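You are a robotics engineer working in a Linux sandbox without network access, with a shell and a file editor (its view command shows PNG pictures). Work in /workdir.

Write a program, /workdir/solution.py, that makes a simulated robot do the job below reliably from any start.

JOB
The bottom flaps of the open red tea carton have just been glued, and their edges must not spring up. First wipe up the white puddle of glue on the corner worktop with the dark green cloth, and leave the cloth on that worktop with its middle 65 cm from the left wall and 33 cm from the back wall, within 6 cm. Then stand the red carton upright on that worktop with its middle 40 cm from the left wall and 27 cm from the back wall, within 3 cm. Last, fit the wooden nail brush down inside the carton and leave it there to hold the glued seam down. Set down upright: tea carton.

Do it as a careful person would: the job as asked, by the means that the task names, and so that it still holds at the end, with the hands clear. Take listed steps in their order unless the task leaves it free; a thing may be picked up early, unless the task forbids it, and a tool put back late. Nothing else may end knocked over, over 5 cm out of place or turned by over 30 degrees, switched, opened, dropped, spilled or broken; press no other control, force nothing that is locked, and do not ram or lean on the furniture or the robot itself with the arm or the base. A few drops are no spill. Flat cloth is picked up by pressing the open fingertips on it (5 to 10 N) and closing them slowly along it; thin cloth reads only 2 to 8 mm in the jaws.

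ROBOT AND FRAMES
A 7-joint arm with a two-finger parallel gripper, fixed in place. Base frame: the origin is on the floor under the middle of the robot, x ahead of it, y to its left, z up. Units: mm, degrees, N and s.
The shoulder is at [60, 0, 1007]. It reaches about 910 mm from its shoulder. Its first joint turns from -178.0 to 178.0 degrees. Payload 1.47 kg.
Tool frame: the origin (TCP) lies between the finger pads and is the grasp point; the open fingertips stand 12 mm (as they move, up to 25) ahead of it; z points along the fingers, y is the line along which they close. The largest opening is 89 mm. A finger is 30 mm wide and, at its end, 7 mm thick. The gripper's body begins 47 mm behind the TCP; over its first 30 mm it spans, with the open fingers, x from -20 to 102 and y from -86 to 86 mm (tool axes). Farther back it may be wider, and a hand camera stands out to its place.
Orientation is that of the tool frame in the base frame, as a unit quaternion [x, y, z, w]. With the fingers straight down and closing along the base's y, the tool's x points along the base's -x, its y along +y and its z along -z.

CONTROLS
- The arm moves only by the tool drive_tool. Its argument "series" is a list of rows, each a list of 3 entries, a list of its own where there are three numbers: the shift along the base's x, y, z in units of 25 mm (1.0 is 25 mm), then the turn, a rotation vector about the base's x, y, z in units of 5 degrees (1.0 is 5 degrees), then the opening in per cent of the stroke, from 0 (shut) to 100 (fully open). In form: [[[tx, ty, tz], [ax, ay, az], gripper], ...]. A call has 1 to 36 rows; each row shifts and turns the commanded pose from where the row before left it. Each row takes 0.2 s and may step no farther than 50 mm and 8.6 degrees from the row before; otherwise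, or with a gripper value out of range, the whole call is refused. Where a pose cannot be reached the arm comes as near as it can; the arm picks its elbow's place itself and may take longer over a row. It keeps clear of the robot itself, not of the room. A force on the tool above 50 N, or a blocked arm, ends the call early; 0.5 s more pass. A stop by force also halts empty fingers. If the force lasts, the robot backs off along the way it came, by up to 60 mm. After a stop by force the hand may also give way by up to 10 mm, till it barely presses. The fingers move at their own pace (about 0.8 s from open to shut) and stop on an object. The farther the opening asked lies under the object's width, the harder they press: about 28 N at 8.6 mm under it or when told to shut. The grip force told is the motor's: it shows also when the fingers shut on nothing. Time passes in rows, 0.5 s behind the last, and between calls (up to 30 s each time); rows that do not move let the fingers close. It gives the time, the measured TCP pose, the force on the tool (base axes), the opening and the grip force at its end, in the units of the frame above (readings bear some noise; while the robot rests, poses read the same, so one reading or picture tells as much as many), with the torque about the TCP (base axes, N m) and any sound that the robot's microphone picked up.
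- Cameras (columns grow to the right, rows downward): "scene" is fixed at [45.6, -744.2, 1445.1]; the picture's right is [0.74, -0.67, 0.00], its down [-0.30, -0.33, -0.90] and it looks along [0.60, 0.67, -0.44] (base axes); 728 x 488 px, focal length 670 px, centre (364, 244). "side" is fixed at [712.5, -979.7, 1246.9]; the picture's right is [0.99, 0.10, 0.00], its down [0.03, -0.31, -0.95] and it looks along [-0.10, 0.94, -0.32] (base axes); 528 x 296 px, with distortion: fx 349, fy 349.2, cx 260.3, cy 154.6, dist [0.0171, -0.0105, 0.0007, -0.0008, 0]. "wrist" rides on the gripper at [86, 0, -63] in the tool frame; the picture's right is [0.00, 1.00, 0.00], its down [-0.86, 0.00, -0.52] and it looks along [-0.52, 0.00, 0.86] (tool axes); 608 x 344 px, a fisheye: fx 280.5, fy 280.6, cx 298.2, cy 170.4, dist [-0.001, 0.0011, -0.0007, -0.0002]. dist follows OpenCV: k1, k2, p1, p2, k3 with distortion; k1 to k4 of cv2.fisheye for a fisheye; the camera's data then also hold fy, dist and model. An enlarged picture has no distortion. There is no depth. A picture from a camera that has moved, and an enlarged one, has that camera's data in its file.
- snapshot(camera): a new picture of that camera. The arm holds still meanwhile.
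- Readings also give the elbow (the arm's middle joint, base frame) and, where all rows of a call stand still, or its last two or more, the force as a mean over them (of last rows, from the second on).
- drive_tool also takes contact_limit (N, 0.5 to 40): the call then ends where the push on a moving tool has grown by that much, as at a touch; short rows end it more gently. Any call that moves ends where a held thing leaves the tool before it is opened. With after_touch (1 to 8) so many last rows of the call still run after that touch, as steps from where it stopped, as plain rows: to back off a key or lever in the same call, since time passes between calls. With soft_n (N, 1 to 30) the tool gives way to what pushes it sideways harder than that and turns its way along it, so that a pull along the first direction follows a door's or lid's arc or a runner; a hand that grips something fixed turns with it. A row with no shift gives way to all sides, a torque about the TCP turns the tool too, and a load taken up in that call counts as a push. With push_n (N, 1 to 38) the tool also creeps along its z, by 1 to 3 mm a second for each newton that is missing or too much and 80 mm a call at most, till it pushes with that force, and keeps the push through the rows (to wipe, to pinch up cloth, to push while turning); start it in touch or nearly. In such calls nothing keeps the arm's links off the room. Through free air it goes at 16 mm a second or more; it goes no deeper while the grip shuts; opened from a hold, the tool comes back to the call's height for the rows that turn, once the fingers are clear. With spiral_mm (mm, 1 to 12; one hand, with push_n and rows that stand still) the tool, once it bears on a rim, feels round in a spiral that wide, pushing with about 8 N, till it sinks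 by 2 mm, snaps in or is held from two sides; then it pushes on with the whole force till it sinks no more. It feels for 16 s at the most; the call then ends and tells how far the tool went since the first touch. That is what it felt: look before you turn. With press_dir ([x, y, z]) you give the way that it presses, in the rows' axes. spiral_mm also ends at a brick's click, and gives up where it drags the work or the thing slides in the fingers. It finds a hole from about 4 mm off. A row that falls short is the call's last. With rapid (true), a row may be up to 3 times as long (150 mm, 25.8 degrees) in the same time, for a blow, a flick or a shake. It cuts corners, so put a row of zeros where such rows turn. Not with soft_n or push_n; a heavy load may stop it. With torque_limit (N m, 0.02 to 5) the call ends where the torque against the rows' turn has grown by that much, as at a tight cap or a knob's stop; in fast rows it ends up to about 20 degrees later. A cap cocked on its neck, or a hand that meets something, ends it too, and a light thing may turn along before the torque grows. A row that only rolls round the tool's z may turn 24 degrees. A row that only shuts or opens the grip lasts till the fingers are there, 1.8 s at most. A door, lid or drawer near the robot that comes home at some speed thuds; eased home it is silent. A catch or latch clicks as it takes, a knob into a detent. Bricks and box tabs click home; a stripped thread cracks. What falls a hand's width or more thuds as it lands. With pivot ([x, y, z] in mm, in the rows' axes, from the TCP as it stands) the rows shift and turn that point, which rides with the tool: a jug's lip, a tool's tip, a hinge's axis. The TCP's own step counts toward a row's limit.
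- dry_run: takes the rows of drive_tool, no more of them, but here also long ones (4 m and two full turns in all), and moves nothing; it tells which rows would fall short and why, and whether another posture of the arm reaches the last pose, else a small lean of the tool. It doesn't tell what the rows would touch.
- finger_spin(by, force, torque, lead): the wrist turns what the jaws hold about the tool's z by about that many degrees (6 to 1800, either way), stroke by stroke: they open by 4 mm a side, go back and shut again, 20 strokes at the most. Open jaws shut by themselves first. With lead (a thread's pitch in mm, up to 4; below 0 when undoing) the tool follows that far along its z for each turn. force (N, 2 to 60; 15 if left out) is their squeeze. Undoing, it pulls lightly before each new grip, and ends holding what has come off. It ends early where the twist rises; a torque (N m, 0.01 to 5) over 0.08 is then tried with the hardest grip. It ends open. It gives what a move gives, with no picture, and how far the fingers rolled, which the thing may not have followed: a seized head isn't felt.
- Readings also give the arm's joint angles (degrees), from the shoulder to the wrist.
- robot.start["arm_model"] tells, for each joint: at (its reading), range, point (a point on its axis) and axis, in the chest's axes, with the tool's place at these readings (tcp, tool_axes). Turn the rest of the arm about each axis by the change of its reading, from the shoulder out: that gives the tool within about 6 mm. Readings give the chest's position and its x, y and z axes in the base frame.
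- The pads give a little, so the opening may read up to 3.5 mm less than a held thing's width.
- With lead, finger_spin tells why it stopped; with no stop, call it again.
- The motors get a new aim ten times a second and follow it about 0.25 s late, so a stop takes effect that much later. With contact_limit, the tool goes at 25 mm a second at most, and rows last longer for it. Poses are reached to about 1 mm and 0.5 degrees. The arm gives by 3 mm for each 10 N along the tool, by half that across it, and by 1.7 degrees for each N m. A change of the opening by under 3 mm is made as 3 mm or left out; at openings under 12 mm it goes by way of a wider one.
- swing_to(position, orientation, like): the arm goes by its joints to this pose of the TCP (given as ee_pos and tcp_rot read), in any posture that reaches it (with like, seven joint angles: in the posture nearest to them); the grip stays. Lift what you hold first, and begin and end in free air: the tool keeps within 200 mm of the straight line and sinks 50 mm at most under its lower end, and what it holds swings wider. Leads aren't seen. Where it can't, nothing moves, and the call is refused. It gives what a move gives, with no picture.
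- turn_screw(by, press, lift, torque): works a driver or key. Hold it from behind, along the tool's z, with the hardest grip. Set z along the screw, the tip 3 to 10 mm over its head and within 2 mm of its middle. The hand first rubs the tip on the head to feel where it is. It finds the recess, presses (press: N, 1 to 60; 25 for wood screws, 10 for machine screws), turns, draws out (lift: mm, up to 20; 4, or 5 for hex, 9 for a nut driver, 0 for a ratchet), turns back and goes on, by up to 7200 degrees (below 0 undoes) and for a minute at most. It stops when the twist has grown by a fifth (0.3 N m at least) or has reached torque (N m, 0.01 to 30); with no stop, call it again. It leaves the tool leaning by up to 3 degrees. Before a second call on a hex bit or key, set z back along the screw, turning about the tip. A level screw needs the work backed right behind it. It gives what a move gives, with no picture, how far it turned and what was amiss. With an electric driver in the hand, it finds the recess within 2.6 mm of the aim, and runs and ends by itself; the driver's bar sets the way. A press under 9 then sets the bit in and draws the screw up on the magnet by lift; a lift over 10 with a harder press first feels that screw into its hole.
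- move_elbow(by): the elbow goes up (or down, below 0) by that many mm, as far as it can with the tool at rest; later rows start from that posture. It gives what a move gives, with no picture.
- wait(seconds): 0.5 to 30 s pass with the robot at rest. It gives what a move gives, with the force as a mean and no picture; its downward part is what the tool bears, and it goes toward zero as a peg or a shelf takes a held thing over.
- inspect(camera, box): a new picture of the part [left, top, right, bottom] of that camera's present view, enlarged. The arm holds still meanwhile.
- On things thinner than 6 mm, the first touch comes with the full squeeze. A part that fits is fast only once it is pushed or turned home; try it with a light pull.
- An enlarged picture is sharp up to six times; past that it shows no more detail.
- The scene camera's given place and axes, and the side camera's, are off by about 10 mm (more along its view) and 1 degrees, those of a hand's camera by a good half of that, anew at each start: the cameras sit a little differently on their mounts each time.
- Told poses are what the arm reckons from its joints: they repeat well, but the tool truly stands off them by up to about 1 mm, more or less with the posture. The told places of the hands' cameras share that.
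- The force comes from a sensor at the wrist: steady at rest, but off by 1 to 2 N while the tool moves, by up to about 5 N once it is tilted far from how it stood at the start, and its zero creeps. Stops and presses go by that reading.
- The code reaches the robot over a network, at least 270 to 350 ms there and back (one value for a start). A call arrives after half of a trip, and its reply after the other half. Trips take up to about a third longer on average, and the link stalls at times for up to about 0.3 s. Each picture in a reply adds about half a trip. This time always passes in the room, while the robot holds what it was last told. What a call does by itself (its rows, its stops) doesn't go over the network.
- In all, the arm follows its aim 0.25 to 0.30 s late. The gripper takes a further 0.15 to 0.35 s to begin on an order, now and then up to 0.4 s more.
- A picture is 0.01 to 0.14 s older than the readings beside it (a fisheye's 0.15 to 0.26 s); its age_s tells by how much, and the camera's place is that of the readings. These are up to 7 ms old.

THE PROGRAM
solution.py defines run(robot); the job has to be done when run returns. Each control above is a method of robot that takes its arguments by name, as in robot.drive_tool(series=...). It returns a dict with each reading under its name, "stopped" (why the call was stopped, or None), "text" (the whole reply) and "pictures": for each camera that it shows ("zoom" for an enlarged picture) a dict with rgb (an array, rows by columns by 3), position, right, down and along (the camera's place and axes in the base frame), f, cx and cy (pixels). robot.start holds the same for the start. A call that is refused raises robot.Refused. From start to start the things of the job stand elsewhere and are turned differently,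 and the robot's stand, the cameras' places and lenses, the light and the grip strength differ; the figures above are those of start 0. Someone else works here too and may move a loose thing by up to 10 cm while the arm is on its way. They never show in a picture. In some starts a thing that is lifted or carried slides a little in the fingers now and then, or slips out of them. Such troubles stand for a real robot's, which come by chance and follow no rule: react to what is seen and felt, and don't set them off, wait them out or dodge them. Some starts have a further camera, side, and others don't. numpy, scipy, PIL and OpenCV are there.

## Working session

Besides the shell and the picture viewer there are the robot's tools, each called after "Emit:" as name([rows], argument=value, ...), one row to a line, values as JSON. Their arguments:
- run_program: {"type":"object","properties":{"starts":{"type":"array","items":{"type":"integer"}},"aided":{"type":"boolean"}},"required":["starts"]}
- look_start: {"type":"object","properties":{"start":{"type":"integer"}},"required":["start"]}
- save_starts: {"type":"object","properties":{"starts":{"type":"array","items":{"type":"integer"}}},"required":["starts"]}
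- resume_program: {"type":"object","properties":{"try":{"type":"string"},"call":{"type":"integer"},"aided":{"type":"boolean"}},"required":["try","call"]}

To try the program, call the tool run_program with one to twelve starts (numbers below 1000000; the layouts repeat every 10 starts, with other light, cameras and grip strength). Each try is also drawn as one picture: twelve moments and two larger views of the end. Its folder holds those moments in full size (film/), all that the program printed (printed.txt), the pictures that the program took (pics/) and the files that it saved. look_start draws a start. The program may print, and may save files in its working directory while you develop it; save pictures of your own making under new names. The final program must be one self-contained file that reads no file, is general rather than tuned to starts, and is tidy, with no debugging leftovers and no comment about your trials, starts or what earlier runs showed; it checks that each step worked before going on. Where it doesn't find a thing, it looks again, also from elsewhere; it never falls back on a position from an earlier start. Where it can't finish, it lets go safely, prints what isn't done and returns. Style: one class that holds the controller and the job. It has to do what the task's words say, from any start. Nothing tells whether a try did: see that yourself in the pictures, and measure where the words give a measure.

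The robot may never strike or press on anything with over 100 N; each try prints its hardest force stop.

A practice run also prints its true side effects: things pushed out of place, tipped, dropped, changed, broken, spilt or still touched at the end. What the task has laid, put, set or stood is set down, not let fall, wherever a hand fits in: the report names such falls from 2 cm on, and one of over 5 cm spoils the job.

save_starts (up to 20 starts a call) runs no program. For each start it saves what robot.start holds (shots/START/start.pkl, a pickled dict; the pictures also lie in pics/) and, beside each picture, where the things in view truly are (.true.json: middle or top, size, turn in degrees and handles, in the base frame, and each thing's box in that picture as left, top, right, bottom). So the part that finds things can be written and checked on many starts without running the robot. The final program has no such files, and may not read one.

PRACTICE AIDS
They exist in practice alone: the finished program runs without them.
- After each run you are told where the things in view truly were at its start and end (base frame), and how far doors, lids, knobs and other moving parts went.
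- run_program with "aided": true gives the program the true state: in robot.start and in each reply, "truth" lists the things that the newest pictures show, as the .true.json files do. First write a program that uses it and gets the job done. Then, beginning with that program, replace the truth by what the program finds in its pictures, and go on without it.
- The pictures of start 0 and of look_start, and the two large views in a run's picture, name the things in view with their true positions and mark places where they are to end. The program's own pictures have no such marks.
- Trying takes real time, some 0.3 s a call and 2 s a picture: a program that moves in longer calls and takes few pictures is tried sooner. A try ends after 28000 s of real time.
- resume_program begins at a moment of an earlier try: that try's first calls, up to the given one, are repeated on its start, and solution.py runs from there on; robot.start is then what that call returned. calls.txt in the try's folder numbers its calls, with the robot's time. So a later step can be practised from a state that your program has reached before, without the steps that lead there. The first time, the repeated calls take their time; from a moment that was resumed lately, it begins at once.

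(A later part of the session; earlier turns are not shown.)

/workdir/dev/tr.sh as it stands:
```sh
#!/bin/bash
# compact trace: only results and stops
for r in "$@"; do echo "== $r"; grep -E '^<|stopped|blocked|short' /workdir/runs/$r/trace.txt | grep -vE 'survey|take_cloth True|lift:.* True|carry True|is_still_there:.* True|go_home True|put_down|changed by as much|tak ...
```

Emit:
run_program(starts=[0,1,2,3,4,5,6,7,8,9], aided=true)

```text
start 0: the program ran to its end; ended at 325 s after 118 calls; force stops 0; side effects: none; picture: runs/020_start0/film.png
truly, at the start (base frame, mm): dark green cloth middle [552.0, 113.0, 863.0], its own corners [[598.0, 173.0, 855.0], [588.0, 162.0, 861.0], [612.0, 145.0, 855.0], [555.0, 180.0, 864.0]], 29% lying open; corner worktop top [675.0, -35.0, 850.0], turned -90.0 degrees; tea box middle [735.0, 176.0, 889.0], turned -90.0 degrees; nail brush middle [583.0, 296.0, 867.0], turned 21.0 degrees
truly, at the end (base frame, mm): dark green cloth middle [577.0, -257.0, 863.0], its own corners [[624.0, -195.0, 857.0], [614.0, -204.0, 862.0], [637.0, -229.0, 855.0], [580.0, -188.0, 866.0]], 29% lying open; corner worktop top [675.0, -35.0, 850.0], turned -90.0 degrees; tea box middle [637.0, -8.0, 889.0], turned -90.0 degrees; nail brush middle [631.0, -20.0, 870.0], turned -98.0 degrees; right black switch middle [889.0, 13.0, 999.0], turned to -6.0 degrees (shut -6.0, open 6.0); left black switch middle [889.0, 37.0, 999.0], turned to -6.0 degrees (shut -6.0, open 6.0); baking paper box middle [820.0, 150.0, 874.0], turned -90.0 degrees
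truly, parts that move: right black switch turns from -6 (shut) to 6 (open) degrees: -6 at the start, -6 to -6 on the way, -6 at the end; left black switch turns from -6 (shut) to 6 (open) degrees: -6 at the start, -6 to -6 on the way, -6 at the end; night light switch turns from -8 (shut) to 8 (open) degrees: -8 at the start, -8 to -8 on the way, -8 at the end
The job is done.

start 1: the program ran to its end; ended at 451 s after 170 calls; force stops 0; side effects: none; picture: runs/020_start1/film.png
truly, at the start (base frame, mm): dark green cloth middle [311.0, 470.0, 863.0], its own corners [[301.0, 545.0, 855.0], [301.0, 530.0, 861.0], [330.0, 536.0, 855.0], [265.0, 520.0, 864.0]], 29% lying open; corner worktop top [502.0, 453.0, 850.0], turned -45.0 degrees; tea box middle [410.0, 536.0, 889.0], turned -45.0 degrees; nail brush middle [179.0, 630.0, 867.0], turned -99.0 degrees
truly, at the end (base frame, mm): dark green cloth middle [592.0, 228.0, 865.0], its own corners [[574.0, 305.0, 854.0], [579.0, 290.0, 870.0], [602.0, 292.0, 853.0], [540.0, 278.0, 867.0]], 28% lying open; corner worktop top [502.0, 453.0, 850.0], turned -45.0 degrees; tea box middle [455.0, 446.0, 889.0], turned -45.0 degrees; nail brush middle [470.0, 434.0, 870.0], turned 137.0 degrees; right black switch middle [620.0, 638.0, 999.0], turned to -6.0 degrees (shut -6.0, open 6.0); left black switch middle [603.0, 655.0, 999.0], turned to -6.0 degrees (shut -6.0, open 6.0); baking paper box middle [486.0, 674.0, 874.0], turned -45.0 degrees
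truly, parts that move: right black switch turns from -6 (shut) to 6 (open) degrees: -6 at the start, -6 to -6 on the way, -6 at the end; left black switch turns from -6 (shut) to 6 (open) degrees: -6 at the start, -6 to -6 on the way, -6 at the end; night light switch turns from -8 (shut) to 8 (open) degrees: -8 at the start, -8 to -8 on the way, -8 at the end
The job is done.

start 2: the program ran to its end; ended at 559 s after 187 calls; force stops 0; side effects: none; picture: runs/020_start2/film.png
truly, at the start (base frame, mm): dark green cloth middle [311.0, 400.0, 863.0], its own corners [[300.0, 474.0, 855.0], [301.0, 460.0, 861.0], [330.0, 465.0, 855.0], [265.0, 449.0, 864.0]], 29% lying open; corner worktop top [502.0, 382.0, 850.0], turned -45.0 degrees; tea box middle [311.0, 624.0, 889.0], turned -45.0 degrees; nail brush middle [208.0, 496.0, 867.0], turned 141.0 degrees
truly, at the end (base frame, mm): dark green cloth middle [587.0, 157.0, 863.0], its own corners [[581.0, 232.0, 857.0], [576.0, 221.0, 863.0], [608.0, 220.0, 856.0], [540.0, 208.0, 866.0]], 29% lying open; corner worktop top [502.0, 382.0, 850.0], turned -45.0 degrees; tea box middle [498.0, 327.0, 889.0], turned -45.0 degrees; nail brush middle [214.0, 499.0, 867.0], turned 141.0 degrees; right black switch middle [619.0, 567.0, 999.0], turned to -6.0 degrees (shut -6.0, open 6.0); left black switch middle [602.0, 584.0, 999.0], turned to -6.0 degrees (shut -6.0, open 6.0); baking paper box middle [468.0, 621.0, 874.0], turned -45.0 degrees
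truly, parts that move: right black switch turns from -6 (shut) to 6 (open) degrees: -6 at the start, -6 to -6 on the way, -6 at the end; left black switch turns from -6 (shut) to 6 (open) degrees: -6 at the start, -6 to -6 on the way, -6 at the end; night light switch turns from -8 (shut) to 8 (open) degrees: -8 at the start, -8 to -8 on the way, -8 at the end
Stopped: the brush does not get to lie in the carton. Not done: fitting the brush into the carton; the last check of the cloth's and the carton's place.

start 3: the program ran to its end; ended at 275 s after 102 calls; force stops 0; side effects: none; picture: runs/020_start3/film.png
truly, at the start (base frame, mm): dark green cloth middle [275.0, 435.0, 863.0], its own corners [[265.0, 510.0, 855.0], [265.0, 495.0, 861.0], [295.0, 501.0, 855.0], [230.0, 485.0, 864.0]], 29% lying open; corner worktop top [467.0, 417.0, 850.0], turned -45.0 degrees; tea box middle [384.0, 591.0, 889.0], turned -45.0 degrees; nail brush middle [241.0, 735.0, 867.0], turned -31.0 degrees
truly, at the end (base frame, mm): dark green cloth middle [553.0, 192.0, 863.0], its own corners [[545.0, 268.0, 857.0], [542.0, 256.0, 862.0], [574.0, 255.0, 855.0], [507.0, 242.0, 866.0]], 29% lying open; corner worktop top [467.0, 417.0, 850.0], turned -45.0 degrees; tea box middle [414.0, 412.0, 889.0], turned -44.0 degrees; nail brush middle [401.0, 426.0, 870.0], turned -44.0 degrees; right black switch middle [584.0, 603.0, 999.0], turned to -6.0 degrees (shut -6.0, open 6.0); left black switch middle [567.0, 620.0, 999.0], turned to -6.0 degrees (shut -6.0, open 6.0); baking paper box middle [454.0, 634.0, 874.0], turned -45.0 degrees
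truly, parts that move: right black switch turns from -6 (shut) to 6 (open) degrees: -6 at the start, -6 to -6 on the way, -6 at the end; left black switch turns from -6 (shut) to 6 (open) degrees: -6 at the start, -6 to -6 on the way, -6 at the end; night light switch turns from -8 (shut) to 8 (open) degrees: -8 at the start, -8 to -8 on the way, -8 at the end
The job is done.

start 4: the program ran to its end; ended at 339 s after 120 calls; force stops 0; side effects: none; picture: runs/020_start4/film.png
truly, at the start (base frame, mm): dark green cloth middle [205.0, 506.0, 863.0], its own corners [[194.0, 580.0, 855.0], [195.0, 566.0, 861.0], [224.0, 571.0, 855.0], [159.0, 555.0, 864.0]], 29% lying open; corner worktop top [396.0, 488.0, 850.0], turned -45.0 degrees; tea box middle [115.0, 706.0, 889.0], turned -45.0 degrees; nail brush middle [63.0, 610.0, 867.0], turned -10.0 degrees
truly, at the end (base frame, mm): dark green cloth middle [481.0, 262.0, 863.0], its own corners [[472.0, 339.0, 857.0], [471.0, 326.0, 862.0], [503.0, 325.0, 855.0], [435.0, 312.0, 866.0]], 29% lying open; corner worktop top [396.0, 488.0, 850.0], turned -45.0 degrees; tea box middle [344.0, 481.0, 889.0], turned -45.0 degrees; nail brush middle [359.0, 468.0, 870.0], turned 136.0 degrees; right black switch middle [513.0, 673.0, 999.0], turned to -6.0 degrees (shut -6.0, open 6.0); night light switch middle [757.0, 382.0, 996.0], turned to -8.0 degrees (shut -8.0, open 8.0); left black switch middle [496.0, 690.0, 999.0], turned to -6.0 degrees (shut -6.0, open 6.0); night light middle [777.0, 402.0, 1020.0], turned -45.0 degrees; bottle top middle [693.0, 85.0, 857.0], turned -45.0 degrees
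truly, parts that move: night light switch turns from -8 (shut) to 8 (open) degrees: -8 at the start, -8 to -8 on the way, -8 at the end; right black switch turns from -6 (shut) to 6 (open) degrees: -6 at the start, -6 to -6 on the way, -6 at the end; left black switch turns from -6 (shut) to 6 (open) degrees: -6 at the start, -6 to -6 on the way, -6 at the end
The job is done.

start 5: the program ran to its end; ended at 487 s after 173 calls; force stops 0; side effects: none; picture: runs/020_start5/film.png
truly, at the start (base frame, mm): dark green cloth middle [435.0, -275.0, 863.0], its own corners [[510.0, -265.0, 855.0], [495.0, -266.0, 861.0], [501.0, -295.0, 855.0], [485.0, -230.0, 864.0]], 29% lying open; corner worktop top [417.0, -467.0, 850.0], turned -135.0 degrees; tea box middle [673.0, -293.0, 889.0], turned -135.0 degrees; nail brush middle [562.0, -211.0, 867.0], turned 23.0 degrees
truly, at the end (base frame, mm): dark green cloth middle [195.0, -552.0, 863.0], its own corners [[272.0, -543.0, 857.0], [258.0, -541.0, 862.0], [258.0, -574.0, 855.0], [245.0, -506.0, 866.0]], 30% lying open; corner worktop top [417.0, -467.0, 850.0], turned -135.0 degrees; tea box middle [413.0, -414.0, 889.0], turned -135.0 degrees; nail brush middle [404.0, -432.0, 870.0], turned -133.0 degrees; mug middle [406.0, -387.0, 1379.0], turned 105.0 degrees; baking paper box middle [658.0, -431.0, 874.0], turned -135.0 degrees; left black switch middle [620.0, -567.0, 999.0], turned to -6.0 degrees (shut -6.0, open 6.0); right black switch middle [603.0, -584.0, 999.0], turned to -6.0 degrees (shut -6.0, open 6.0)
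truly, parts that move: left black switch turns from -6 (shut) to 6 (open) degrees: -6 at the start, -6 to -6 on the way, -6 at the end; right black switch turns from -6 (shut) to 6 (open) degrees: -6 at the start, -6 to -6 on the way, -6 at the end; night light switch turns from -8 (shut) to 8 (open) degrees: -8 at the start, -8 to -8 on the way, -8 at the end
The job is done.

start 6: the program ran to its end; ended at 383 s after 145 calls; force stops 0; side effects: none; picture: runs/020_start6/film.png
truly, at the start (base frame, mm): dark green cloth middle [205.0, 506.0, 863.0], its own corners [[194.0, 580.0, 855.0], [195.0, 566.0, 861.0], [224.0, 571.0, 855.0], [159.0, 555.0, 864.0]], 29% lying open; corner worktop top [396.0, 488.0, 850.0], turned -45.0 degrees; tea box middle [213.0, 808.0, 889.0], turned -45.0 degrees; nail brush middle [282.0, 620.0, 867.0], turned -44.0 degrees
truly, at the end (base frame, mm): dark green cloth middle [483.0, 264.0, 863.0], its own corners [[470.0, 341.0, 856.0], [472.0, 329.0, 863.0], [505.0, 327.0, 854.0], [436.0, 314.0, 866.0]], 29% lying open; corner worktop top [396.0, 488.0, 850.0], turned -45.0 degrees; tea box middle [242.0, 574.0, 889.0], turned -45.0 degrees; nail brush middle [255.0, 566.0, 870.0], turned -44.0 degrees; baking paper box middle [429.0, 712.0, 874.0], turned -45.0 degrees; left black switch middle [496.0, 690.0, 999.0], turned to -6.0 degrees (shut -6.0, open 6.0); right black switch middle [513.0, 673.0, 999.0], turned to -6.0 degrees (shut -6.0, open 6.0)
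truly, parts that move: night light switch turns from -8 (shut) to 8 (open) degrees: -8 at the start, -8 to -8 on the way, -8 at the end; right black switch turns from -6 (shut) to 6 (open) degrees: -6 at the start, -6 to -6 on the way, -6 at the end; left black switch turns from -6 (shut) to 6 (open) degrees: -6 at the start, -6 to -6 on the way, -6 at the end
Stopped: the carton is not to be found. Not done: fitting the brush into the carton; the last check of the cloth's and the carton's place.
The arm finds no free way back and stays where it is.

start 7: the program ran to its end; ended at 305 s after 116 calls; force stops 0; side effects: none; picture: runs/020_start7/film.png
truly, at the start (base frame, mm): dark green cloth middle [275.0, 506.0, 863.0], its own corners [[265.0, 581.0, 855.0], [265.0, 566.0, 861.0], [295.0, 571.0, 855.0], [230.0, 555.0, 864.0]], 29% lying open; corner worktop top [466.0, 488.0, 850.0], turned -45.0 degrees; tea box middle [436.0, 634.0, 889.0], turned -45.0 degrees; nail brush middle [169.0, 610.0, 867.0], turned -3.0 degrees; spray bottle trigger middle [630.0, -234.0, 1075.0], turned to -0.0 degrees (shut 0.0, open 20.0)
truly, at the end (base frame, mm): dark green cloth middle [552.0, 263.0, 863.0], its own corners [[543.0, 340.0, 857.0], [541.0, 326.0, 862.0], [574.0, 325.0, 855.0], [505.0, 313.0, 866.0]], 29% lying open; corner worktop top [466.0, 488.0, 850.0], turned -45.0 degrees; tea box middle [416.0, 477.0, 889.0], turned -44.0 degrees; nail brush middle [429.0, 463.0, 870.0], turned -46.0 degrees; right black switch middle [584.0, 673.0, 999.0], turned to -6.0 degrees (shut -6.0, open 6.0); left black switch middle [567.0, 690.0, 999.0], turned to -6.0 degrees (shut -6.0, open 6.0); night light switch middle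 [827.0, 382.0, 996.0], turned to -8.0 degrees (shut -8.0, open 8.0)
truly, parts that move: spray bottle trigger turns from 0 (shut) to 20 (open) degrees: -0 at the start, -0 to -0 on the way, -0 at the end; right black switch turns from -6 (shut) to 6 (open) degrees: -6 at the start, -6 to -6 on the way, -6 at the end; left black switch turns from -6 (shut) to 6 (open) degrees: -6 at the start, -6 to -6 on the way, -6 at the end; night light switch turns from -8 (shut) to 8 (open) degrees: -8 at the start, -8 to -8 on the way, -8 at the end
The job is done.

start 8: the program ran to its end; ended at 356 s after 134 calls; force stops 0; side effects: none; picture: runs/020_start8/film.png
truly, at the start (base frame, mm): dark green cloth middle [275.0, 506.0, 863.0], its own corners [[265.0, 581.0, 855.0], [265.0, 566.0, 861.0], [295.0, 571.0, 855.0], [230.0, 555.0, 864.0]], 29% lying open; corner worktop top [466.0, 488.0, 850.0], turned -45.0 degrees; tea box middle [238.0, 722.0, 889.0], turned -45.0 degrees; nail brush middle [179.0, 635.0, 867.0], turned -169.0 degrees
truly, at the end (base frame, mm): dark green cloth middle [554.0, 262.0, 863.0], its own corners [[543.0, 339.0, 857.0], [543.0, 326.0, 863.0], [576.0, 325.0, 854.0], [507.0, 311.0, 866.0]], 30% lying open; corner worktop top [466.0, 488.0, 850.0], turned -45.0 degrees; tea box middle [414.0, 482.0, 889.0], turned -45.0 degrees; nail brush middle [426.0, 473.0, 870.0], turned -44.0 degrees; right black switch middle [584.0, 673.0, 999.0], turned to -6.0 degrees (shut -6.0, open 6.0); left black switch middle [567.0, 690.0, 999.0], turned to -6.0 degrees (shut -6.0, open 6.0); baking paper box middle [431.0, 728.0, 874.0], turned -45.0 degrees; night light switch middle [827.0, 382.0, 996.0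], turned to -8.0 degrees (shut -8.0, open 8.0)
truly, parts that move: right black switch turns from -6 (shut) to 6 (open) degrees: -6 at the start, -6 to -6 on the way, -6 at the end; left black switch turns from -6 (shut) to 6 (open) degrees: -6 at the start, -6 to -6 on the way, -6 at the end; night light switch turns from -8 (shut) to 8 (open) degrees: -8 at the start, -8 to -8 on the way, -8 at the end
The job is done.

start 9: the program ran to its end; ended at 283 s after 104 calls; force stops 0; side effects: none; picture: runs/020_start9/film.png
truly, at the start (base frame, mm): dark green cloth middle [452.0, 163.0, 863.0], its own corners [[498.0, 223.0, 855.0], [488.0, 212.0, 861.0], [512.0, 195.0, 855.0], [455.0, 230.0, 864.0]], 29% lying open; corner worktop top [575.0, 15.0, 850.0], turned -90.0 degrees; tea box middle [613.0, 236.0, 889.0], turned -90.0 degrees; nail brush middle [481.0, 369.0, 867.0], turned 114.0 degrees
truly, at the end (base frame, mm): dark green cloth middle [476.0, -203.0, 863.0], its own corners [[522.0, -142.0, 856.0], [512.0, -150.0, 863.0], [535.0, -175.0, 854.0], [478.0, -136.0, 866.0]], 29% lying open; corner worktop top [575.0, 15.0, 850.0], turned -90.0 degrees; tea box middle [535.0, 48.0, 889.0], turned -90.0 degrees; nail brush middle [545.0, 31.0, 870.0], turned -86.0 degrees; right black switch middle [789.0, 63.0, 999.0], turned to -6.0 degrees (shut -6.0, open 6.0); left black switch middle [789.0, 87.0, 999.0], turned to -6.0 degrees (shut -6.0, open 6.0); baking paper box middle [720.0, 194.0, 874.0], turned -90.0 degrees
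truly, parts that move: right black switch turns from -6 (shut) to 6 (open) degrees: -6 at the start, -6 to -6 on the way, -6 at the end; left black switch turns from -6 (shut) to 6 (open) degrees: -6 at the start, -6 to -6 on the way, -6 at the end; night light switch turns from -8 (shut) to 8 (open) degrees: -8 at the start, -8 to -8 on the way, -8 at the end; spray bottle trigger turns from 0 (shut) to 20 (open) degrees: -0 at the start, -0 to -0 on the way, -0 at the end
The job is done.
```

```bash
cd /workdir && for i in 2 6 1; do W=120 dev/tr.sh 020_start$i | sed -n '1,2p;/search:brush/,$p' | grep -vE "search:cloth|< width" | head -32; done; tail -12 runs/020_start6/trace.txt | cut -c1-170
```

```text
== 020_start2
< FAULT (70, 0)
< search:brush True [143.8, -358.2, 17] yaw 6 up 0.00 TRUE ([143, -359.7, 17.9], 186.03)
< choose:brush {grip:([182, -354.4, 43.4])} cost 0
< insert_brush False 
< search:brush True [145.2, -356.9, 17] yaw 5 up 0.00 TRUE ([145.9, -358.3, 17.9], 186.03)
< choose:brush {grip:([183.4, -353.4, 43.4])} cost 0
< insert_brush False 
< search:brush True [144.1, -355.8, 17] yaw 6 up 0.00 TRUE ([144.5, -356.9, 17.9], 186.03)
< choose:brush {grip:([182.4, -352.1, 43.4])} cost 0
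< insert_brush False 
< search:brush True [146.4, -355.7, 17] yaw 6 up 0.00 TRUE ([145.9, -356.9, 17.9], 186.03)
< choose:brush {grip:([184.5, -351.7, 43.4])} cost 0
< insert_brush False 
< search:brush True [146.5, -354.3, 17] yaw 5 up 0.00 TRUE ([145.9, -355.5, 17.9], 185.03)
< choose:brush {grip:([184.7, -350.9, 43.4])} cost 0
< insert_brush False 
< search:brush True [146.1, -354, 17] yaw 6 up 0.00 TRUE ([146.6, -354.8, 17.9], 186.03)
< choose:brush {grip:([184.3, -350.2, 43.4])} cost 0
< insert_brush False 
< search:brush True [147, -353, 17] yaw 6 up 0.00 TRUE ([147.3, -354.1, 17.9], 186.03)
< choose:brush {grip:([185.2, -349.2, 43.4])} cost 0
< insert_brush False 
< search:brush True [145.2, -352.4, 17] yaw 5 up 0.00 TRUE ([145.2, -353.4, 17.9], 186.03)
< choose:brush {grip:([183.4, -348.8, 43.4])} cost 0
< insert_brush False 
Stopped: the brush does not get to lie in the carton. Not done: fitting the brush into the carton; the last check of the cloth's and the carton's place.
== 020_start6
< FAULT (-135, -9)
< search:brush True [258, -218.9, 17] yaw 2 up 0.00 TRUE ([259.3, -220.8, 18], 1.05)
< choose:brush None 
< search:brush True [257.9, -218.5, 17] yaw 2 up 0.00 TRUE ([259.3, -220.8, 18], 1.05)
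< choose:brush None 
< choose:carton {grip:([197.2, -284.4, 74.1])} cost 0
< search:brush True [257.7, -220, 17] yaw 1 up 0.00 TRUE ([259.3, -220.8, 18], 1.05)
< choose:brush {grip:([272, -219.7, 43.4])} cost 0
< lay_brush_aside None 
< search:brush True [218.2, -200.5, 17] yaw 90 up 0.00 TRUE ([219.6, -201.1, 18], -89.95)
< search:carton True [263.3, -352.1, 39] yaw 180 up 0.00 TRUE ([265.7, -354.5, 40], 0.05)
< choose:carton {grip:([327.3, -354.1, 74.1])} cost 0
< search:carton True [261.1, -279.3, 39] yaw 1 up 0.00 TRUE ([263.6, -281.6, 40], 0.05)
< search:brush True [218.4, -198.9, 17] yaw 90 up 0.00 TRUE ([219.6, -201.1, 18], -89.95)
< choose:brush {grip:([218.6, -167.2, 43.8])} cost 5
< is_still_there:brush False 
< choose:brush None 
< search:brush True [218.2, -197.9, 17] yaw 90 up 0.00 TRUE ([219.6, -201.1, 18], -89.95)
< choose:brush {grip:([218.2, -212.3, 43.4])} cost 0
< lay_brush_aside None 
< search:brush True [590, -172.6, 17] yaw 90 up 0.00 TRUE ([590.8, -173.1, 18], -89.95)
< choose:brush {grip:([589.7, -211, 43.4])} cost 0
< insert_brush True 
< go_home False 
< go_home False 
< go_home False 
< go_home False 
< go_home False 
< go_home False 
< go_home False 
< go_home False 
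== 020_start1
< FAULT (0, 75)
< search:brush True [75.5, -334.5, 17] yaw -54 up 0.00 TRUE ([75.2, -333.3, 16.9], -54.08)
< choose:brush {grip:([98.2, -365.4, 43.4])} cost 0
< insert_brush True 
< search:carton True [398.9, -196, 39] yaw 1 up 0.00 TRUE ([399.2, -196.6, 38.9], 0.92)
< feel_into_carton 0 
< search:brush True [442.2, -286.1, 18] yaw -13 up 0.00 TRUE ([441.5, -287.1, 16.9], -13.08)
< search:carton True [398.3, -196.2, 39] yaw -179 up 0.00 TRUE ([399.2, -196.6, 38.9], 0.92)
< choose:carton None 
< search:brush True [441.9, -286, 18] yaw -13 up 0.00 TRUE ([441.5, -287.1, 16.9], -13.08)
< choose:brush {grip:([479.4, -294.5, 36.4])} cost 0
< lay_brush_aside None 
< search:carton True [398.7, -196.2, 39] yaw -179 up 0.00 TRUE ([399.2, -196.6, 38.9], 0.92)
< choose:carton {grip:([334.7, -199, 74.1])} cost 0
< search:carton True [399.6, -269.4, 39] yaw -0 up 0.00 TRUE ([399.8, -269.4, 38.9], -0.08)
< search:brush True [223, -364.6, 18] yaw 91 up 0.00 TRUE ([223.7, -364.6, 16.9], -89.08)
< choose:brush {grip:([222.1, -326.3, 36.4])} cost 0
< insert_brush True 
< search:carton True [400.7, -269.2, 39] yaw -0 up 0.00 TRUE ([400.6, -268.7, 38.9], -0.08)
< feel_into_carton 36.32 
< search:carton True [400.7, -268.9, 39] yaw -0 up 0.00 TRUE ([400.6, -268.7, 38.9], -0.08)
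The job is done.
< go_home False 
< go_home False 
< go_home False 
< go_home False 
< go_home False 
< go_home False 
< go_home False 
< go_home False 
< go_home False 
< go_home False 
< search:carton False 
< go_home False 
```

```bash
cd /workdir && ls && wc -l src/* && cat dev/build.sh && cat src/00_head.py src/10_geom.py src/20_move.py
```

```text
__pycache__
dev
pics
runs
shots
solution.py
src
start0
view
   75 src/00_head.py
  127 src/10_geom.py
   43 src/20_move.py
  120 src/25_plan.py
   65 src/30_cam.py
   64 src/40_room.py
   70 src/45_room2.py
   68 src/47_room3.py
  256 src/50_things.py
  168 src/60_grip.py
  107 src/70_cloth.py
   36 src/80_carton.py
  126 src/85_brush.py
   32 src/90_job.py
 1357 total
#!/bin/bash
cd /workdir
if [ "$1" = final ]; then cat src/*.py > solution.py; else cat src/*.py dev/tail_common.py dev/tail_$1.py > solution.py; fi
python -m py_compile solution.py && wc -l solution.py
"""Wipe up the glue, put the cloth aside, stand the tea carton in its place and fit the nail brush into it.

Everything is reckoned in a room frame that the hand camera measures anew at each start: the origin is the
worktop's corner between the left and the back wall, x runs along the back wall, y points into it, z is up.
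Lengths are in mm, angles in degrees. A pose is a pair (position, rotation matrix).
"""
import itertools

import cv2
import numpy as np
from scipy import ndimage
from scipy.optimize import least_squares, minimize
from scipy.spatial.transform import Rotation

UP = np.array([0.0, 0.0, 1.0])

CLOTH_GOAL, CARTON_GOAL = np.array([650.0, -330.0, 0.0]), np.array([400.0, -270.0, 0.0])
PLACES = {"cloth": (CLOTH_GOAL, 35.0), "carton": (CARTON_GOAL, 14.0)}    # and how near a thing must be seen to it

SIZES = {"carton": np.array([140.0, 66.0, 78.0]), "brush": np.array([95.0, 36.0, 34.0]),
         "cloth": np.array([120.0, 120.0, 44.0])}
# Level rectangles (half length, half width, height over the middle) of the carton's walls, of the brush's wooden
# back, and of the brush with its bristles, which is much the same bar whichever side is up.
RINGS = {"carton": np.array([(69, 30, -39), (69, 32, 3), (63.5, 27.3, 41)]),
         "brush": np.array([(42, 13, 0), (46, 17, 0), (47, 18, 12), (43, 15, 17), (0.1, 0.1, 17)]),
         "bar": np.array([(0.1, 0.1, -16), (41, 13, -16), (45, 17, -9), (45, 17, 9), (41, 13, 16), (0.1, 0.1, 16)])}
WALL_SLOPE = 8.0        # by which the carton's end walls lean in
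BRUSH_TILT = 47.0       # at which the brush goes into the carton
BRUSH_SEAT = (28, 46)   # heights between which the fingertips meet a brush that lies flat in the carton

# The fingers' openings: before a grasp, asked in it, read while the thing is held, and to let it go.
OPENINGS = {"cloth": 67, "carton": 28, "brush": 58}
SQUEEZES = {"cloth": 0, "carton": 0, "brush": 22}
GRIP_WIDTHS = {"cloth": (1.5, 45), "carton": (1.2, 12), "brush": (27, 41)}
RELEASES = {"cloth": 72, "carton": 24, "brush": 46}
LIFTS = {"cloth": 45, "carton": 18, "brush": 22}
CLOTH_HEIGHTS = (0, 110, 140)   # of the hand on its way with the cloth; at 0 it goes straight
OVERVIEWS = ((250, -250), (550, -300), (130, -220), (400, -200), (720, -280))     # looked at in a search
ATTEMPTS = 8
STROKE = 89.0
TIGHTEST_ELBOW = 167.0

USUAL_HEIGHT = 850.0    # of a worktop; only the first guess for measuring it
WORKTOP_DEPTH = 440.0
WALL_PANEL = 10.0       # thickness of the panel on the back wall

# What the arm has to keep off, as boxes (lowest corner, highest corner).
FURNITURE = {
    "left wall": ((-500, -1500, -900), (0, 500, 1500)),
    "back wall": ((-500, 0, -900), (1500, 500, 1500)),
    "worktop": ((0, -440, -900), (1500, 0, 0)),
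    "wall cabinet": ((0, -425, 460), (840, 0, 1500)),
    "cabinet handles": ((350, -462, 530), (490, -425, 800)),
    "things along the back wall": ((0, -86, 0), (1500, 0, 50)),
    "things on the next worktop": ((850, -1500, -900), (1500, 0, 350)),
}
AMPLE, TIGHT = 20.0, 4.0    # clearance that is sought, and the least that is accepted


class GlueJob:
    """The robot's controller and the job that it does."""

    def __init__(self, robot):
        self.robot = robot
        self.state = robot.start
        self.arm = {key: np.array(value, float) for key, value in robot.start["arm_model"].items()}
        self.axes, self.origin = np.eye(3), np.array([0.0, 0.0, USUAL_HEIGHT])
        self.camera_error = np.zeros(6)
        self.opening = robot.start["grip_width"]
        self.furniture = {}
        self.things = {}
        self.brush_fell = False
        self.skins = {}
        self.held, self.in_hand = None, None

    # ------------------------------------------------------------------ geometry

    @staticmethod
    def turn(vector):
        """Rotation matrix of a rotation vector in degrees."""
        return cv2.Rodrigues(np.radians(np.asarray(vector, float)))[0]

    @staticmethod
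    def turn_between(before, after):
        """Rotation vector in degrees that leads from one orientation to another."""
        return Rotation.from_matrix(after @ before.T).as_rotvec(degrees=True)

    @staticmethod
    def heading(azimuth):
        return np.array([np.cos(np.radians(azimuth)), np.sin(np.radians(azimuth)), 0.0])

    @staticmethod
    def azimuth(vector):
        return np.degrees(np.arctan2(vector[1], vector[0]))

    def hand(self, yaw, lean=0.0, towards=-90.0):
        """Orientation with the fingers down and the camera at azimuth yaw, the wrist then leant over."""
        upright = np.column_stack([self.heading(yaw), self.heading(yaw - 90), -UP])
        return self.turn(lean * self.heading(towards + 90)) @ upright

    def yaw_and_tilt(self, rotation):
        """Splits an orientation so that the yaw never wraps except where the camera faces the robot."""
        axis = np.cross(-UP, rotation[:, 2])
        tilt = axis / (np.linalg.norm(axis) + 1e-9) * np.degrees(np.arccos(np.clip(-rotation[2, 2], -1, 1)))
        return (self.azimuth(self.turn(-tilt) @ rotation[:, 0]) + 90) % 360 - 90, tilt

    def to_room(self, point):
        return (np.asarray(point, float) - self.origin) @ self.axes

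    def shift_frame(self, origin, yaw=0.0):
        """Moves the room frame to a point of itself and turns it there."""
        self.origin = self.origin + self.axes @ origin
        self.axes = self.axes @ self.turn(yaw * UP)

    @property
    def pose(self):
        return self.to_room(self.state["ee_pos"]), self.axes.T @ Rotation.from_quat(self.state["tcp_rot"]).as_matrix()

    @property
    def joints(self):
        return np.array(self.state["joint angles"], float)

    @property
    def shoulder(self):
        return self.chain(self.joints)[0][1]

    # ------------------------------------------------------------------ the arm's model

    def chain(self, joints):
        """Points and axes of the joints, and the tool's pose."""
        rotation = self.axes.T @ np.array(self.state["chest axes"]).T
        shift = self.to_room(self.state["chest position"])
        points, axes = [], []
        for angle, point, axis in zip(joints - self.arm["at"], self.arm["point"], self.arm["axis"]):
            points.append(rotation @ point + shift)
            axes.append(rotation @ axis)
            rotation = rotation @ self.turn(axis * angle)
            shift = points[-1] - rotation @ point
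        return np.array(points), np.array(axes), (rotation @ self.arm["tcp"] + shift, rotation @ self.arm["tool_axes"].T)

    def track(self, joints, pose, rounds=2, free=np.ones(7)):
        """Joint angles that the least joint motion leads to at a pose, or None where it is out of reach."""
        for _ in range(rounds):
            points, axes, (position, rotation) = self.chain(joints)
            error = np.r_[pose[0] - position, 300 * cv2.Rodrigues(pose[1] @ rotation.T)[0].ravel()]
            jacobian = np.hstack([np.cross(axes, position - points), 300 * axes]).T * free
            step = np.degrees(jacobian.T @ np.linalg.solve(jacobian @ jacobian.T + np.eye(6), error))
            joints = joints + np.clip(step, -25, 25)
        inside = np.all((joints > self.arm["range"][:, 0] + 4) & (joints < self.arm["range"][:, 1] - 4))
        return joints if inside and joints[3] < TIGHTEST_ELBOW and np.linalg.norm(error) < 12 else None

    def posture(self, pose):
        """Joint angles for a pose with the elbow straight up, or None."""
        reach = self.azimuth(self.axes @ (pose[0] - 200 * pose[1][:, 2] - self.shoulder))
        roll = reach - self.azimuth(self.axes[:, 0]) - self.yaw_and_tilt(pose[1])[0]
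        seed = np.array([reach, 0, 0, 100, 0, 75, (roll + 180) % 360 - 180])
        return self.track(seed, pose, rounds=9, free=np.array([1, 1, 0, 1, 1, 1, 1]))

    @staticmethod
    def tip_length(opening):
        """How far the fingertips stand ahead of the TCP."""
        return np.sqrt(55 ** 2 - (opening / 2 - 9) ** 2) - 29.3

    def body_balls(self, joints, opening, load):
        """Centres and radii of balls that cover the pads (8), the finger links (4), the load, the hand and the arm."""
        points, axes, (position, rotation) = self.chain(joints)
        tip, half, sides = self.tip_length(opening), opening / 2, (-1, 1)
        local = [(x, side * (half + 4), tip - back, 6) for x in (-9, 9) for side in sides for back in (6, 22)]
        local += [(0, side * (half + out), tip - back, 15.5) for side in sides for out, back in ((12, 45), (26, 62))]
        local += list(load) + [(0, side * y, z, r) for side in sides for y, z, r in ((25, -77, 30), (18, -110, 38))]
        local = np.array(local + [(-44, 0, -98, 26), (88, 0, -66, 22), (60, 0, -100, 14)], float)
        forearm = np.array([(back, 0, 50) for back in range(150, 345, 24)] + [
            (135, 10, 46), (120, 20, 42), (105, 30, 40), (90, 40, 38), (60, 52, 36), (30, 58, 36), (0, 58, 38)])
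        top = points[6] - 97 * axes[6]
        centres = np.vstack([position + local[:, :3] @ rotation.T,
                             points[4] - np.outer(forearm[:, 0], axes[4]) - np.outer(forearm[:, 1], axes[5]),
                             np.linspace(points[4], top, 3), np.linspace(top, points[6], 4), points[3]])
        return centres, np.r_[local[:, 3], forearm[:, 2], [44] * 7, 62]

    def clearance(self, joints, opening, load=(), touch=()):
        """Least distance of the robot and its load from the furniture and the loose things.

        The fingers and the load may touch what is named in touch, and the pads the worktop.
        """
        centres, radii = self.body_balls(joints, opening, load)
        least = np.inf
        for name, (middle, rotation, size) in {**self.furniture, **self.things}.items():
            outside = np.abs((centres - middle) @ rotation) - size / 2
            gaps = np.linalg.norm(np.maximum(outside, 0), axis=1) + np.minimum(outside.max(axis=1), 0) - radii
            first = 12 + len(load) if name in touch else 8 if name == "worktop" else 0
            least = min(least, gaps[first:].min())
        return least

    def between(self, start, goal, stride=30.0, swivel=7.5):
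        """Evenly spaced poses after start, up to goal."""
        (yaw0, tilt0), (yaw1, tilt1) = self.yaw_and_tilt(start[1]), self.yaw_and_tilt(goal[1])
        count = int(np.ceil(max(np.linalg.norm(goal[0] - start[0]) / stride, 1e-3,
                                (abs(yaw1 - yaw0) + np.linalg.norm(tilt1 - tilt0)) / swivel)))
        return [(start[0] + k * (goal[0] - start[0]),
                 self.turn(tilt0 + k * (tilt1 - tilt0)) @ self.hand(yaw0 + k * (yaw1 - yaw0)))
                for k in np.arange(1, count + 1) / count]

    # ------------------------------------------------------------------ moving

    def drive(self, rows, **options):
        """Sends rows (shift, turn, opening) given in the room frame; tells why the arm stopped, or None."""
        series = [[(self.axes @ shift / 25).tolist(), (self.axes @ turn / 5).tolist(), float(100 * opening / STROKE)]
                  for shift, turn, opening in rows]
        self.opening = rows[-1][2]
        for first in range(0, len(series), 36):
            self.state = self.robot.drive_tool(series=series[first:first + 36], **options)
            if self.state["stopped"]:
                break
        return self.state["stopped"]

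    def still(self, openings):
        return [(np.zeros(3), np.zeros(3), opening) for opening in openings]

    def follow(self, poses, stride=30.0, swivel=7.5, **options):
        """Leads the tool along straight lines through some poses; tells whether it got to the last one."""
        path = [self.pose]
        for pose in poses:
            path += self.between(path[-1], pose, stride, swivel)
        rows = [(b[0] - a[0], self.turn_between(a[1], b[1]), self.opening) for a, b in zip(path, path[1:])]
        stopped = self.drive(rows + self.still([self.opening]), **options)
        return not stopped and self.is_at(poses[-1])

    def is_at(self, pose):
        position, rotation = self.pose
        return np.linalg.norm(position - pose[0]) < 6 and np.linalg.norm(self.turn_between(rotation, pose[1])) < 3

    def set_opening(self, opening, steps=1):
        """Opens or shuts the fingers, slowly if in many steps. Under 13 mm the gripper cannot make small steps."""
        if abs(opening - self.opening) > 1:
            widths = np.linspace(self.opening, opening, steps + 1)[1:-1]
            self.drive(self.still([*widths[widths > 13], opening, opening, opening]))

    def swing(self, pose):
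        """Goes to a pose by the joints, which also brings the elbow back up."""
        joints = self.posture(pose)
        self.state = self.robot.swing_to(
            position=(self.origin + self.axes @ pose[0]).tolist(),
            orientation=Rotation.from_matrix(self.axes @ pose[1]).as_quat().tolist(),
            like=joints.tolist())
```

```bash
cd /workdir && cat src/25_plan.py src/30_cam.py
```

```text
    # ------------------------------------------------------------------ planning

    def rehearse(self, joints, poses, opening, load=(), touch=(), floor=-np.inf):
        """Least clearance along straight lines through some poses, and the joint angles at their end.

        Gives up with (-inf, None) where a pose is out of reach or the clearance falls to floor.
        """
        if joints is None:
            return -np.inf, None
        least, pose = np.inf, self.chain(joints)[2]
        for goal in poses:
            for step in self.between(pose, goal, stride=20):
                joints = self.track(joints, step)
                least = -np.inf if joints is None else min(least, self.clearance(joints, opening, load, touch))
                if least <= floor:
                    return -np.inf, None
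            pose = goal
        return least, joints

    @staticmethod
    def routes(start, goal, heights, loaded):
        """Ways from one pose to another, the lowest and plainest first. A load rises as late as it can."""
        back = (start[0] - goal[0]) * (1, 1, 0)
        for short in (140, 180) if loaded and goal[0][2] > start[0][2] + 30 else ():
            high = goal[0] + back * min(1, short / (np.linalg.norm(back) + 1e-9))
            yield [(np.r_[high[:2], start[0][2]], goal[1]), (high, goal[1]), goal]
        levels = [(max(start[0][2], height), max(goal[0][2], height)) for height in heights]
        levels += [(height, height) for height in (min(start[0][2], goal[0][2]), 130)]
        for first, last in dict.fromkeys(levels):
            a, b = np.r_[start[0][:2], first], np.r_[goal[0][:2], last]
            yield [(a, start[1]), (b, goal[1]), goal]
            for corner in (np.array([b[0], a[1], max(first, last)]), np.array([a[0], b[1], max(first, last)])):
                for rotation in (start[1], goal[1]):
                    yield [(a, start[1]), (corner, rotation), (b, goal[1]), goal]

    def detours(self, start, goal):
        """Ways through a pose picked at random, for where no plain way is free."""
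        random = np.random.default_rng(0)
        yaws = sorted(self.yaw_and_tilt(pose[1])[0] for pose in (start, goal))
        for _ in range(200):
            spot = start[0] + random.uniform() * (goal[0] - start[0]) + random.normal(0, 70, 3)
            leaning = self.hand(random.uniform(*yaws), random.uniform(10, 50), random.uniform(-170, -10))
            rotation = (start[1], goal[1], leaning, leaning)[random.integers(4)]
            yield [(np.r_[spot[:2], random.uniform(90, 180)], rotation), goal]

    def best_route(self, joints, goal, opening, load=(), touch=(), heights=(0, 120, 160), search=False):
        """Clearance, final joint angles and poses of the first way that is as free as its ends allow."""
        ends = [joints, self.posture(goal)]
        best = (-np.inf, None, None)
        if any(end is None for end in ends):
            return best
        start = self.chain(joints)[2]
        enough = min(AMPLE, *(self.clearance(end, opening, load, touch) - 3 for end in ends))
        searches = [(self.routes(start, goal, heights, len(load) > 0), enough)]
        if search:
            searches.append((self.detours(start, goal), min(enough, 2 * TIGHT)))
        for ways, wanted in searches:
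            for poses in itertools.takewhile(lambda _: best[0] < wanted, ways):
                least, end = self.rehearse(joints, poses, opening, load, touch, floor=best[0] + 2)
                if end is not None:
                    best = (least, end, poses)
        return best

    @staticmethod
    def awkwardness(joints):
        """What an elbow that is swivelled far to the side costs, in mm of clearance."""
        return np.inf if joints is None else max(abs(joints[2]) - 50, 0) / 5

    @property
    def hub(self):
        """A pose in free air before the robot, where the arm may swing by its joints."""
        shoulder = self.shoulder
        return np.array([shoulder[0], max(shoulder[1] + 340, -400), 195]), self.hand(90, 38)

    def go(self, goal, then=((), ())):
        """Takes the empty hand to a pose, by way of the hub if that leaves more room; tells whether it got there.

        then: poses that are to follow, and the things that they may touch.
        """
        def weigh(joints):
            least, end, poses = self.best_route(joints, goal, self.opening, search=True)
            after = self.rehearse(end, then[0], self.opening, (), then[1])[0]
            return min(least, after, AMPLE) - self.awkwardness(end), least, poses

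        merit, least, poses = weigh(self.joints)
        if merit < AMPLE and weigh(self.posture(self.hub))[0] > merit + 3:
            self.go_home()
            merit, least, poses = weigh(self.joints)
        return least >= self.least_room() and self.follow(poses)

    def least_room(self):
        """The clearance that a way must keep; less than usual where the hand is in a tight spot already."""
        return min(TIGHT, self.clearance(self.joints, self.opening) - 3)

    def go_home(self):
        """Takes the empty hand to the hub and brings the elbow back up; tells whether it got there."""
        least, _, poses = self.best_route(self.joints, self.hub, self.opening, search=True)
        gently = {} if least >= TIGHT else {"contact_limit": 6}
        if least < min(0, self.least_room()) or not self.follow(poses, **gently):
            return False
        if abs(self.joints[2]) > 10:
            self.swing(self.hub)
        return True

    def viewing_pose(self, target, yaw, lean, distance, towards=None):
        """A pose from which the hand camera sees a point a little above the middle of its picture."""
        rotation = self.hand(yaw, lean, yaw + 180 if towards is None else towards)
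        sight = rotation @ np.array([-0.37, 0, 0.93])
        return target - distance * sight - rotation @ np.array([86, 0, -63]), rotation

    def look_at(self, target, choices):
        """Takes a picture of a point from the first free one of some (yaw, lean, distance), or gives None."""
        for wanted in (AMPLE, TIGHT):
            for choice in choices:
                pose = self.viewing_pose(target, *choice)
                joints = self.posture(pose)
                if joints is not None and self.clearance(joints, self.opening) >= wanted and self.go(pose):
                    return self.look()
        return None

    # ------------------------------------------------------------------ cameras

    def camera(self, view):
        """A picture's camera place and axes (as rows) in the room frame."""
        axes = np.array([view["right"], view["down"], view["along"]])
        error = self.camera_error if view["on_hand"] else np.zeros(6)
        return self.to_room(view["position"] + error[:3] @ axes), self.turn(error[3:]) @ axes @ self.axes

    def project(self, view, points):
        place, axes = self.camera(view)
        local = (np.asarray(points, float) - place) @ axes.T
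        radius = np.hypot(local[..., 0], local[..., 1]) + 1e-9
        angle = np.arctan2(radius, local[..., 2])
        if view.get("model") == "fisheye":
            bent = angle * np.polyval(np.r_[view["dist"][::-1], 1], np.minimum(angle, 1.5) ** 2)
        else:
            bent = np.tan(np.minimum(angle, 1.5))
        return local[..., :2] * (bent / radius)[..., None] * (view["f"], view.get("fy", view["f"])) + (view["cx"], view["cy"])

    def on_level(self, view, pixels, height):
        """Where the rays of some pixels meet a level plane."""
        place, axes = self.camera(view)
        flat = (np.asarray(pixels, float) - (view["cx"], view["cy"])) / (view["f"], view.get("fy", view["f"]))
        bent = np.linalg.norm(flat, axis=-1, keepdims=True) + 1e-9
        if view.get("model") == "fisheye":
            angle = bent / np.polyval(np.r_[view["dist"][::-1], 1], bent ** 2)
        else:
            angle = np.arctan(bent)
        rays = np.concatenate([flat / bent * np.sin(angle), np.cos(angle)], axis=-1) @ axes
        return place + rays * (height - place[2]) / np.minimum(rays[..., 2:], -1e-3)

    def prepare(self, picture, on_hand=True):
        """Adds to a picture its log colours and the mask of the pixels that show the room."""
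        view = dict(picture, on_hand=on_hand)
        smooth = cv2.GaussianBlur(picture["rgb"].astype(np.float32), (0, 0), 0.8)
        view["log"] = np.log(smooth + 4)
        free = np.zeros(smooth.shape[:2], np.uint8)
        cv2.circle(free, (round(view["cx"]), round(view["cy"])), round(view["f"] * 1.04) if on_hand else 9999, 1, -1)
        if on_hand:
            position, rotation = self.pose
            width = self.state["grip_width"]
            for side in (-1, 1):
                finger = np.array(list(itertools.product(
                    (-19, 19), side * (width / 2 + np.array([-5, 17])), (self.tip_length(width) + 5, -45))))
                outline = self.project(view, position + finger @ rotation.T)
                cv2.fillConvexPoly(free, cv2.convexHull(outline.astype(np.int32)), 0)
        view["free"] = free.astype(np.float32)
        return view

    def look(self, camera="wrist"):
        return self.prepare(self.robot.snapshot(camera=camera)["pictures"][camera], camera == "wrist")

    def sample(self, view, image, points):
        """Values of an image at the pixels that show a grid of points; NaN where they are hidden."""
        pixels = self.project(view, points).astype(np.float32)
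        values = cv2.remap(image, pixels, None, cv2.INTER_LINEAR)
        values[cv2.remap(view["free"], pixels, None, cv2.INTER_LINEAR) < 0.99] = np.nan
        return values

    @staticmethod
    def grid(middle, reach, pitch):
        """A level grid of points: rows run along x, columns along y."""
        x, y = np.meshgrid(*(np.arange(-r, r + pitch / 2, pitch) for r in np.broadcast_to(reach, 2)))
        return np.dstack([x, y, 0 * x]) + middle
```

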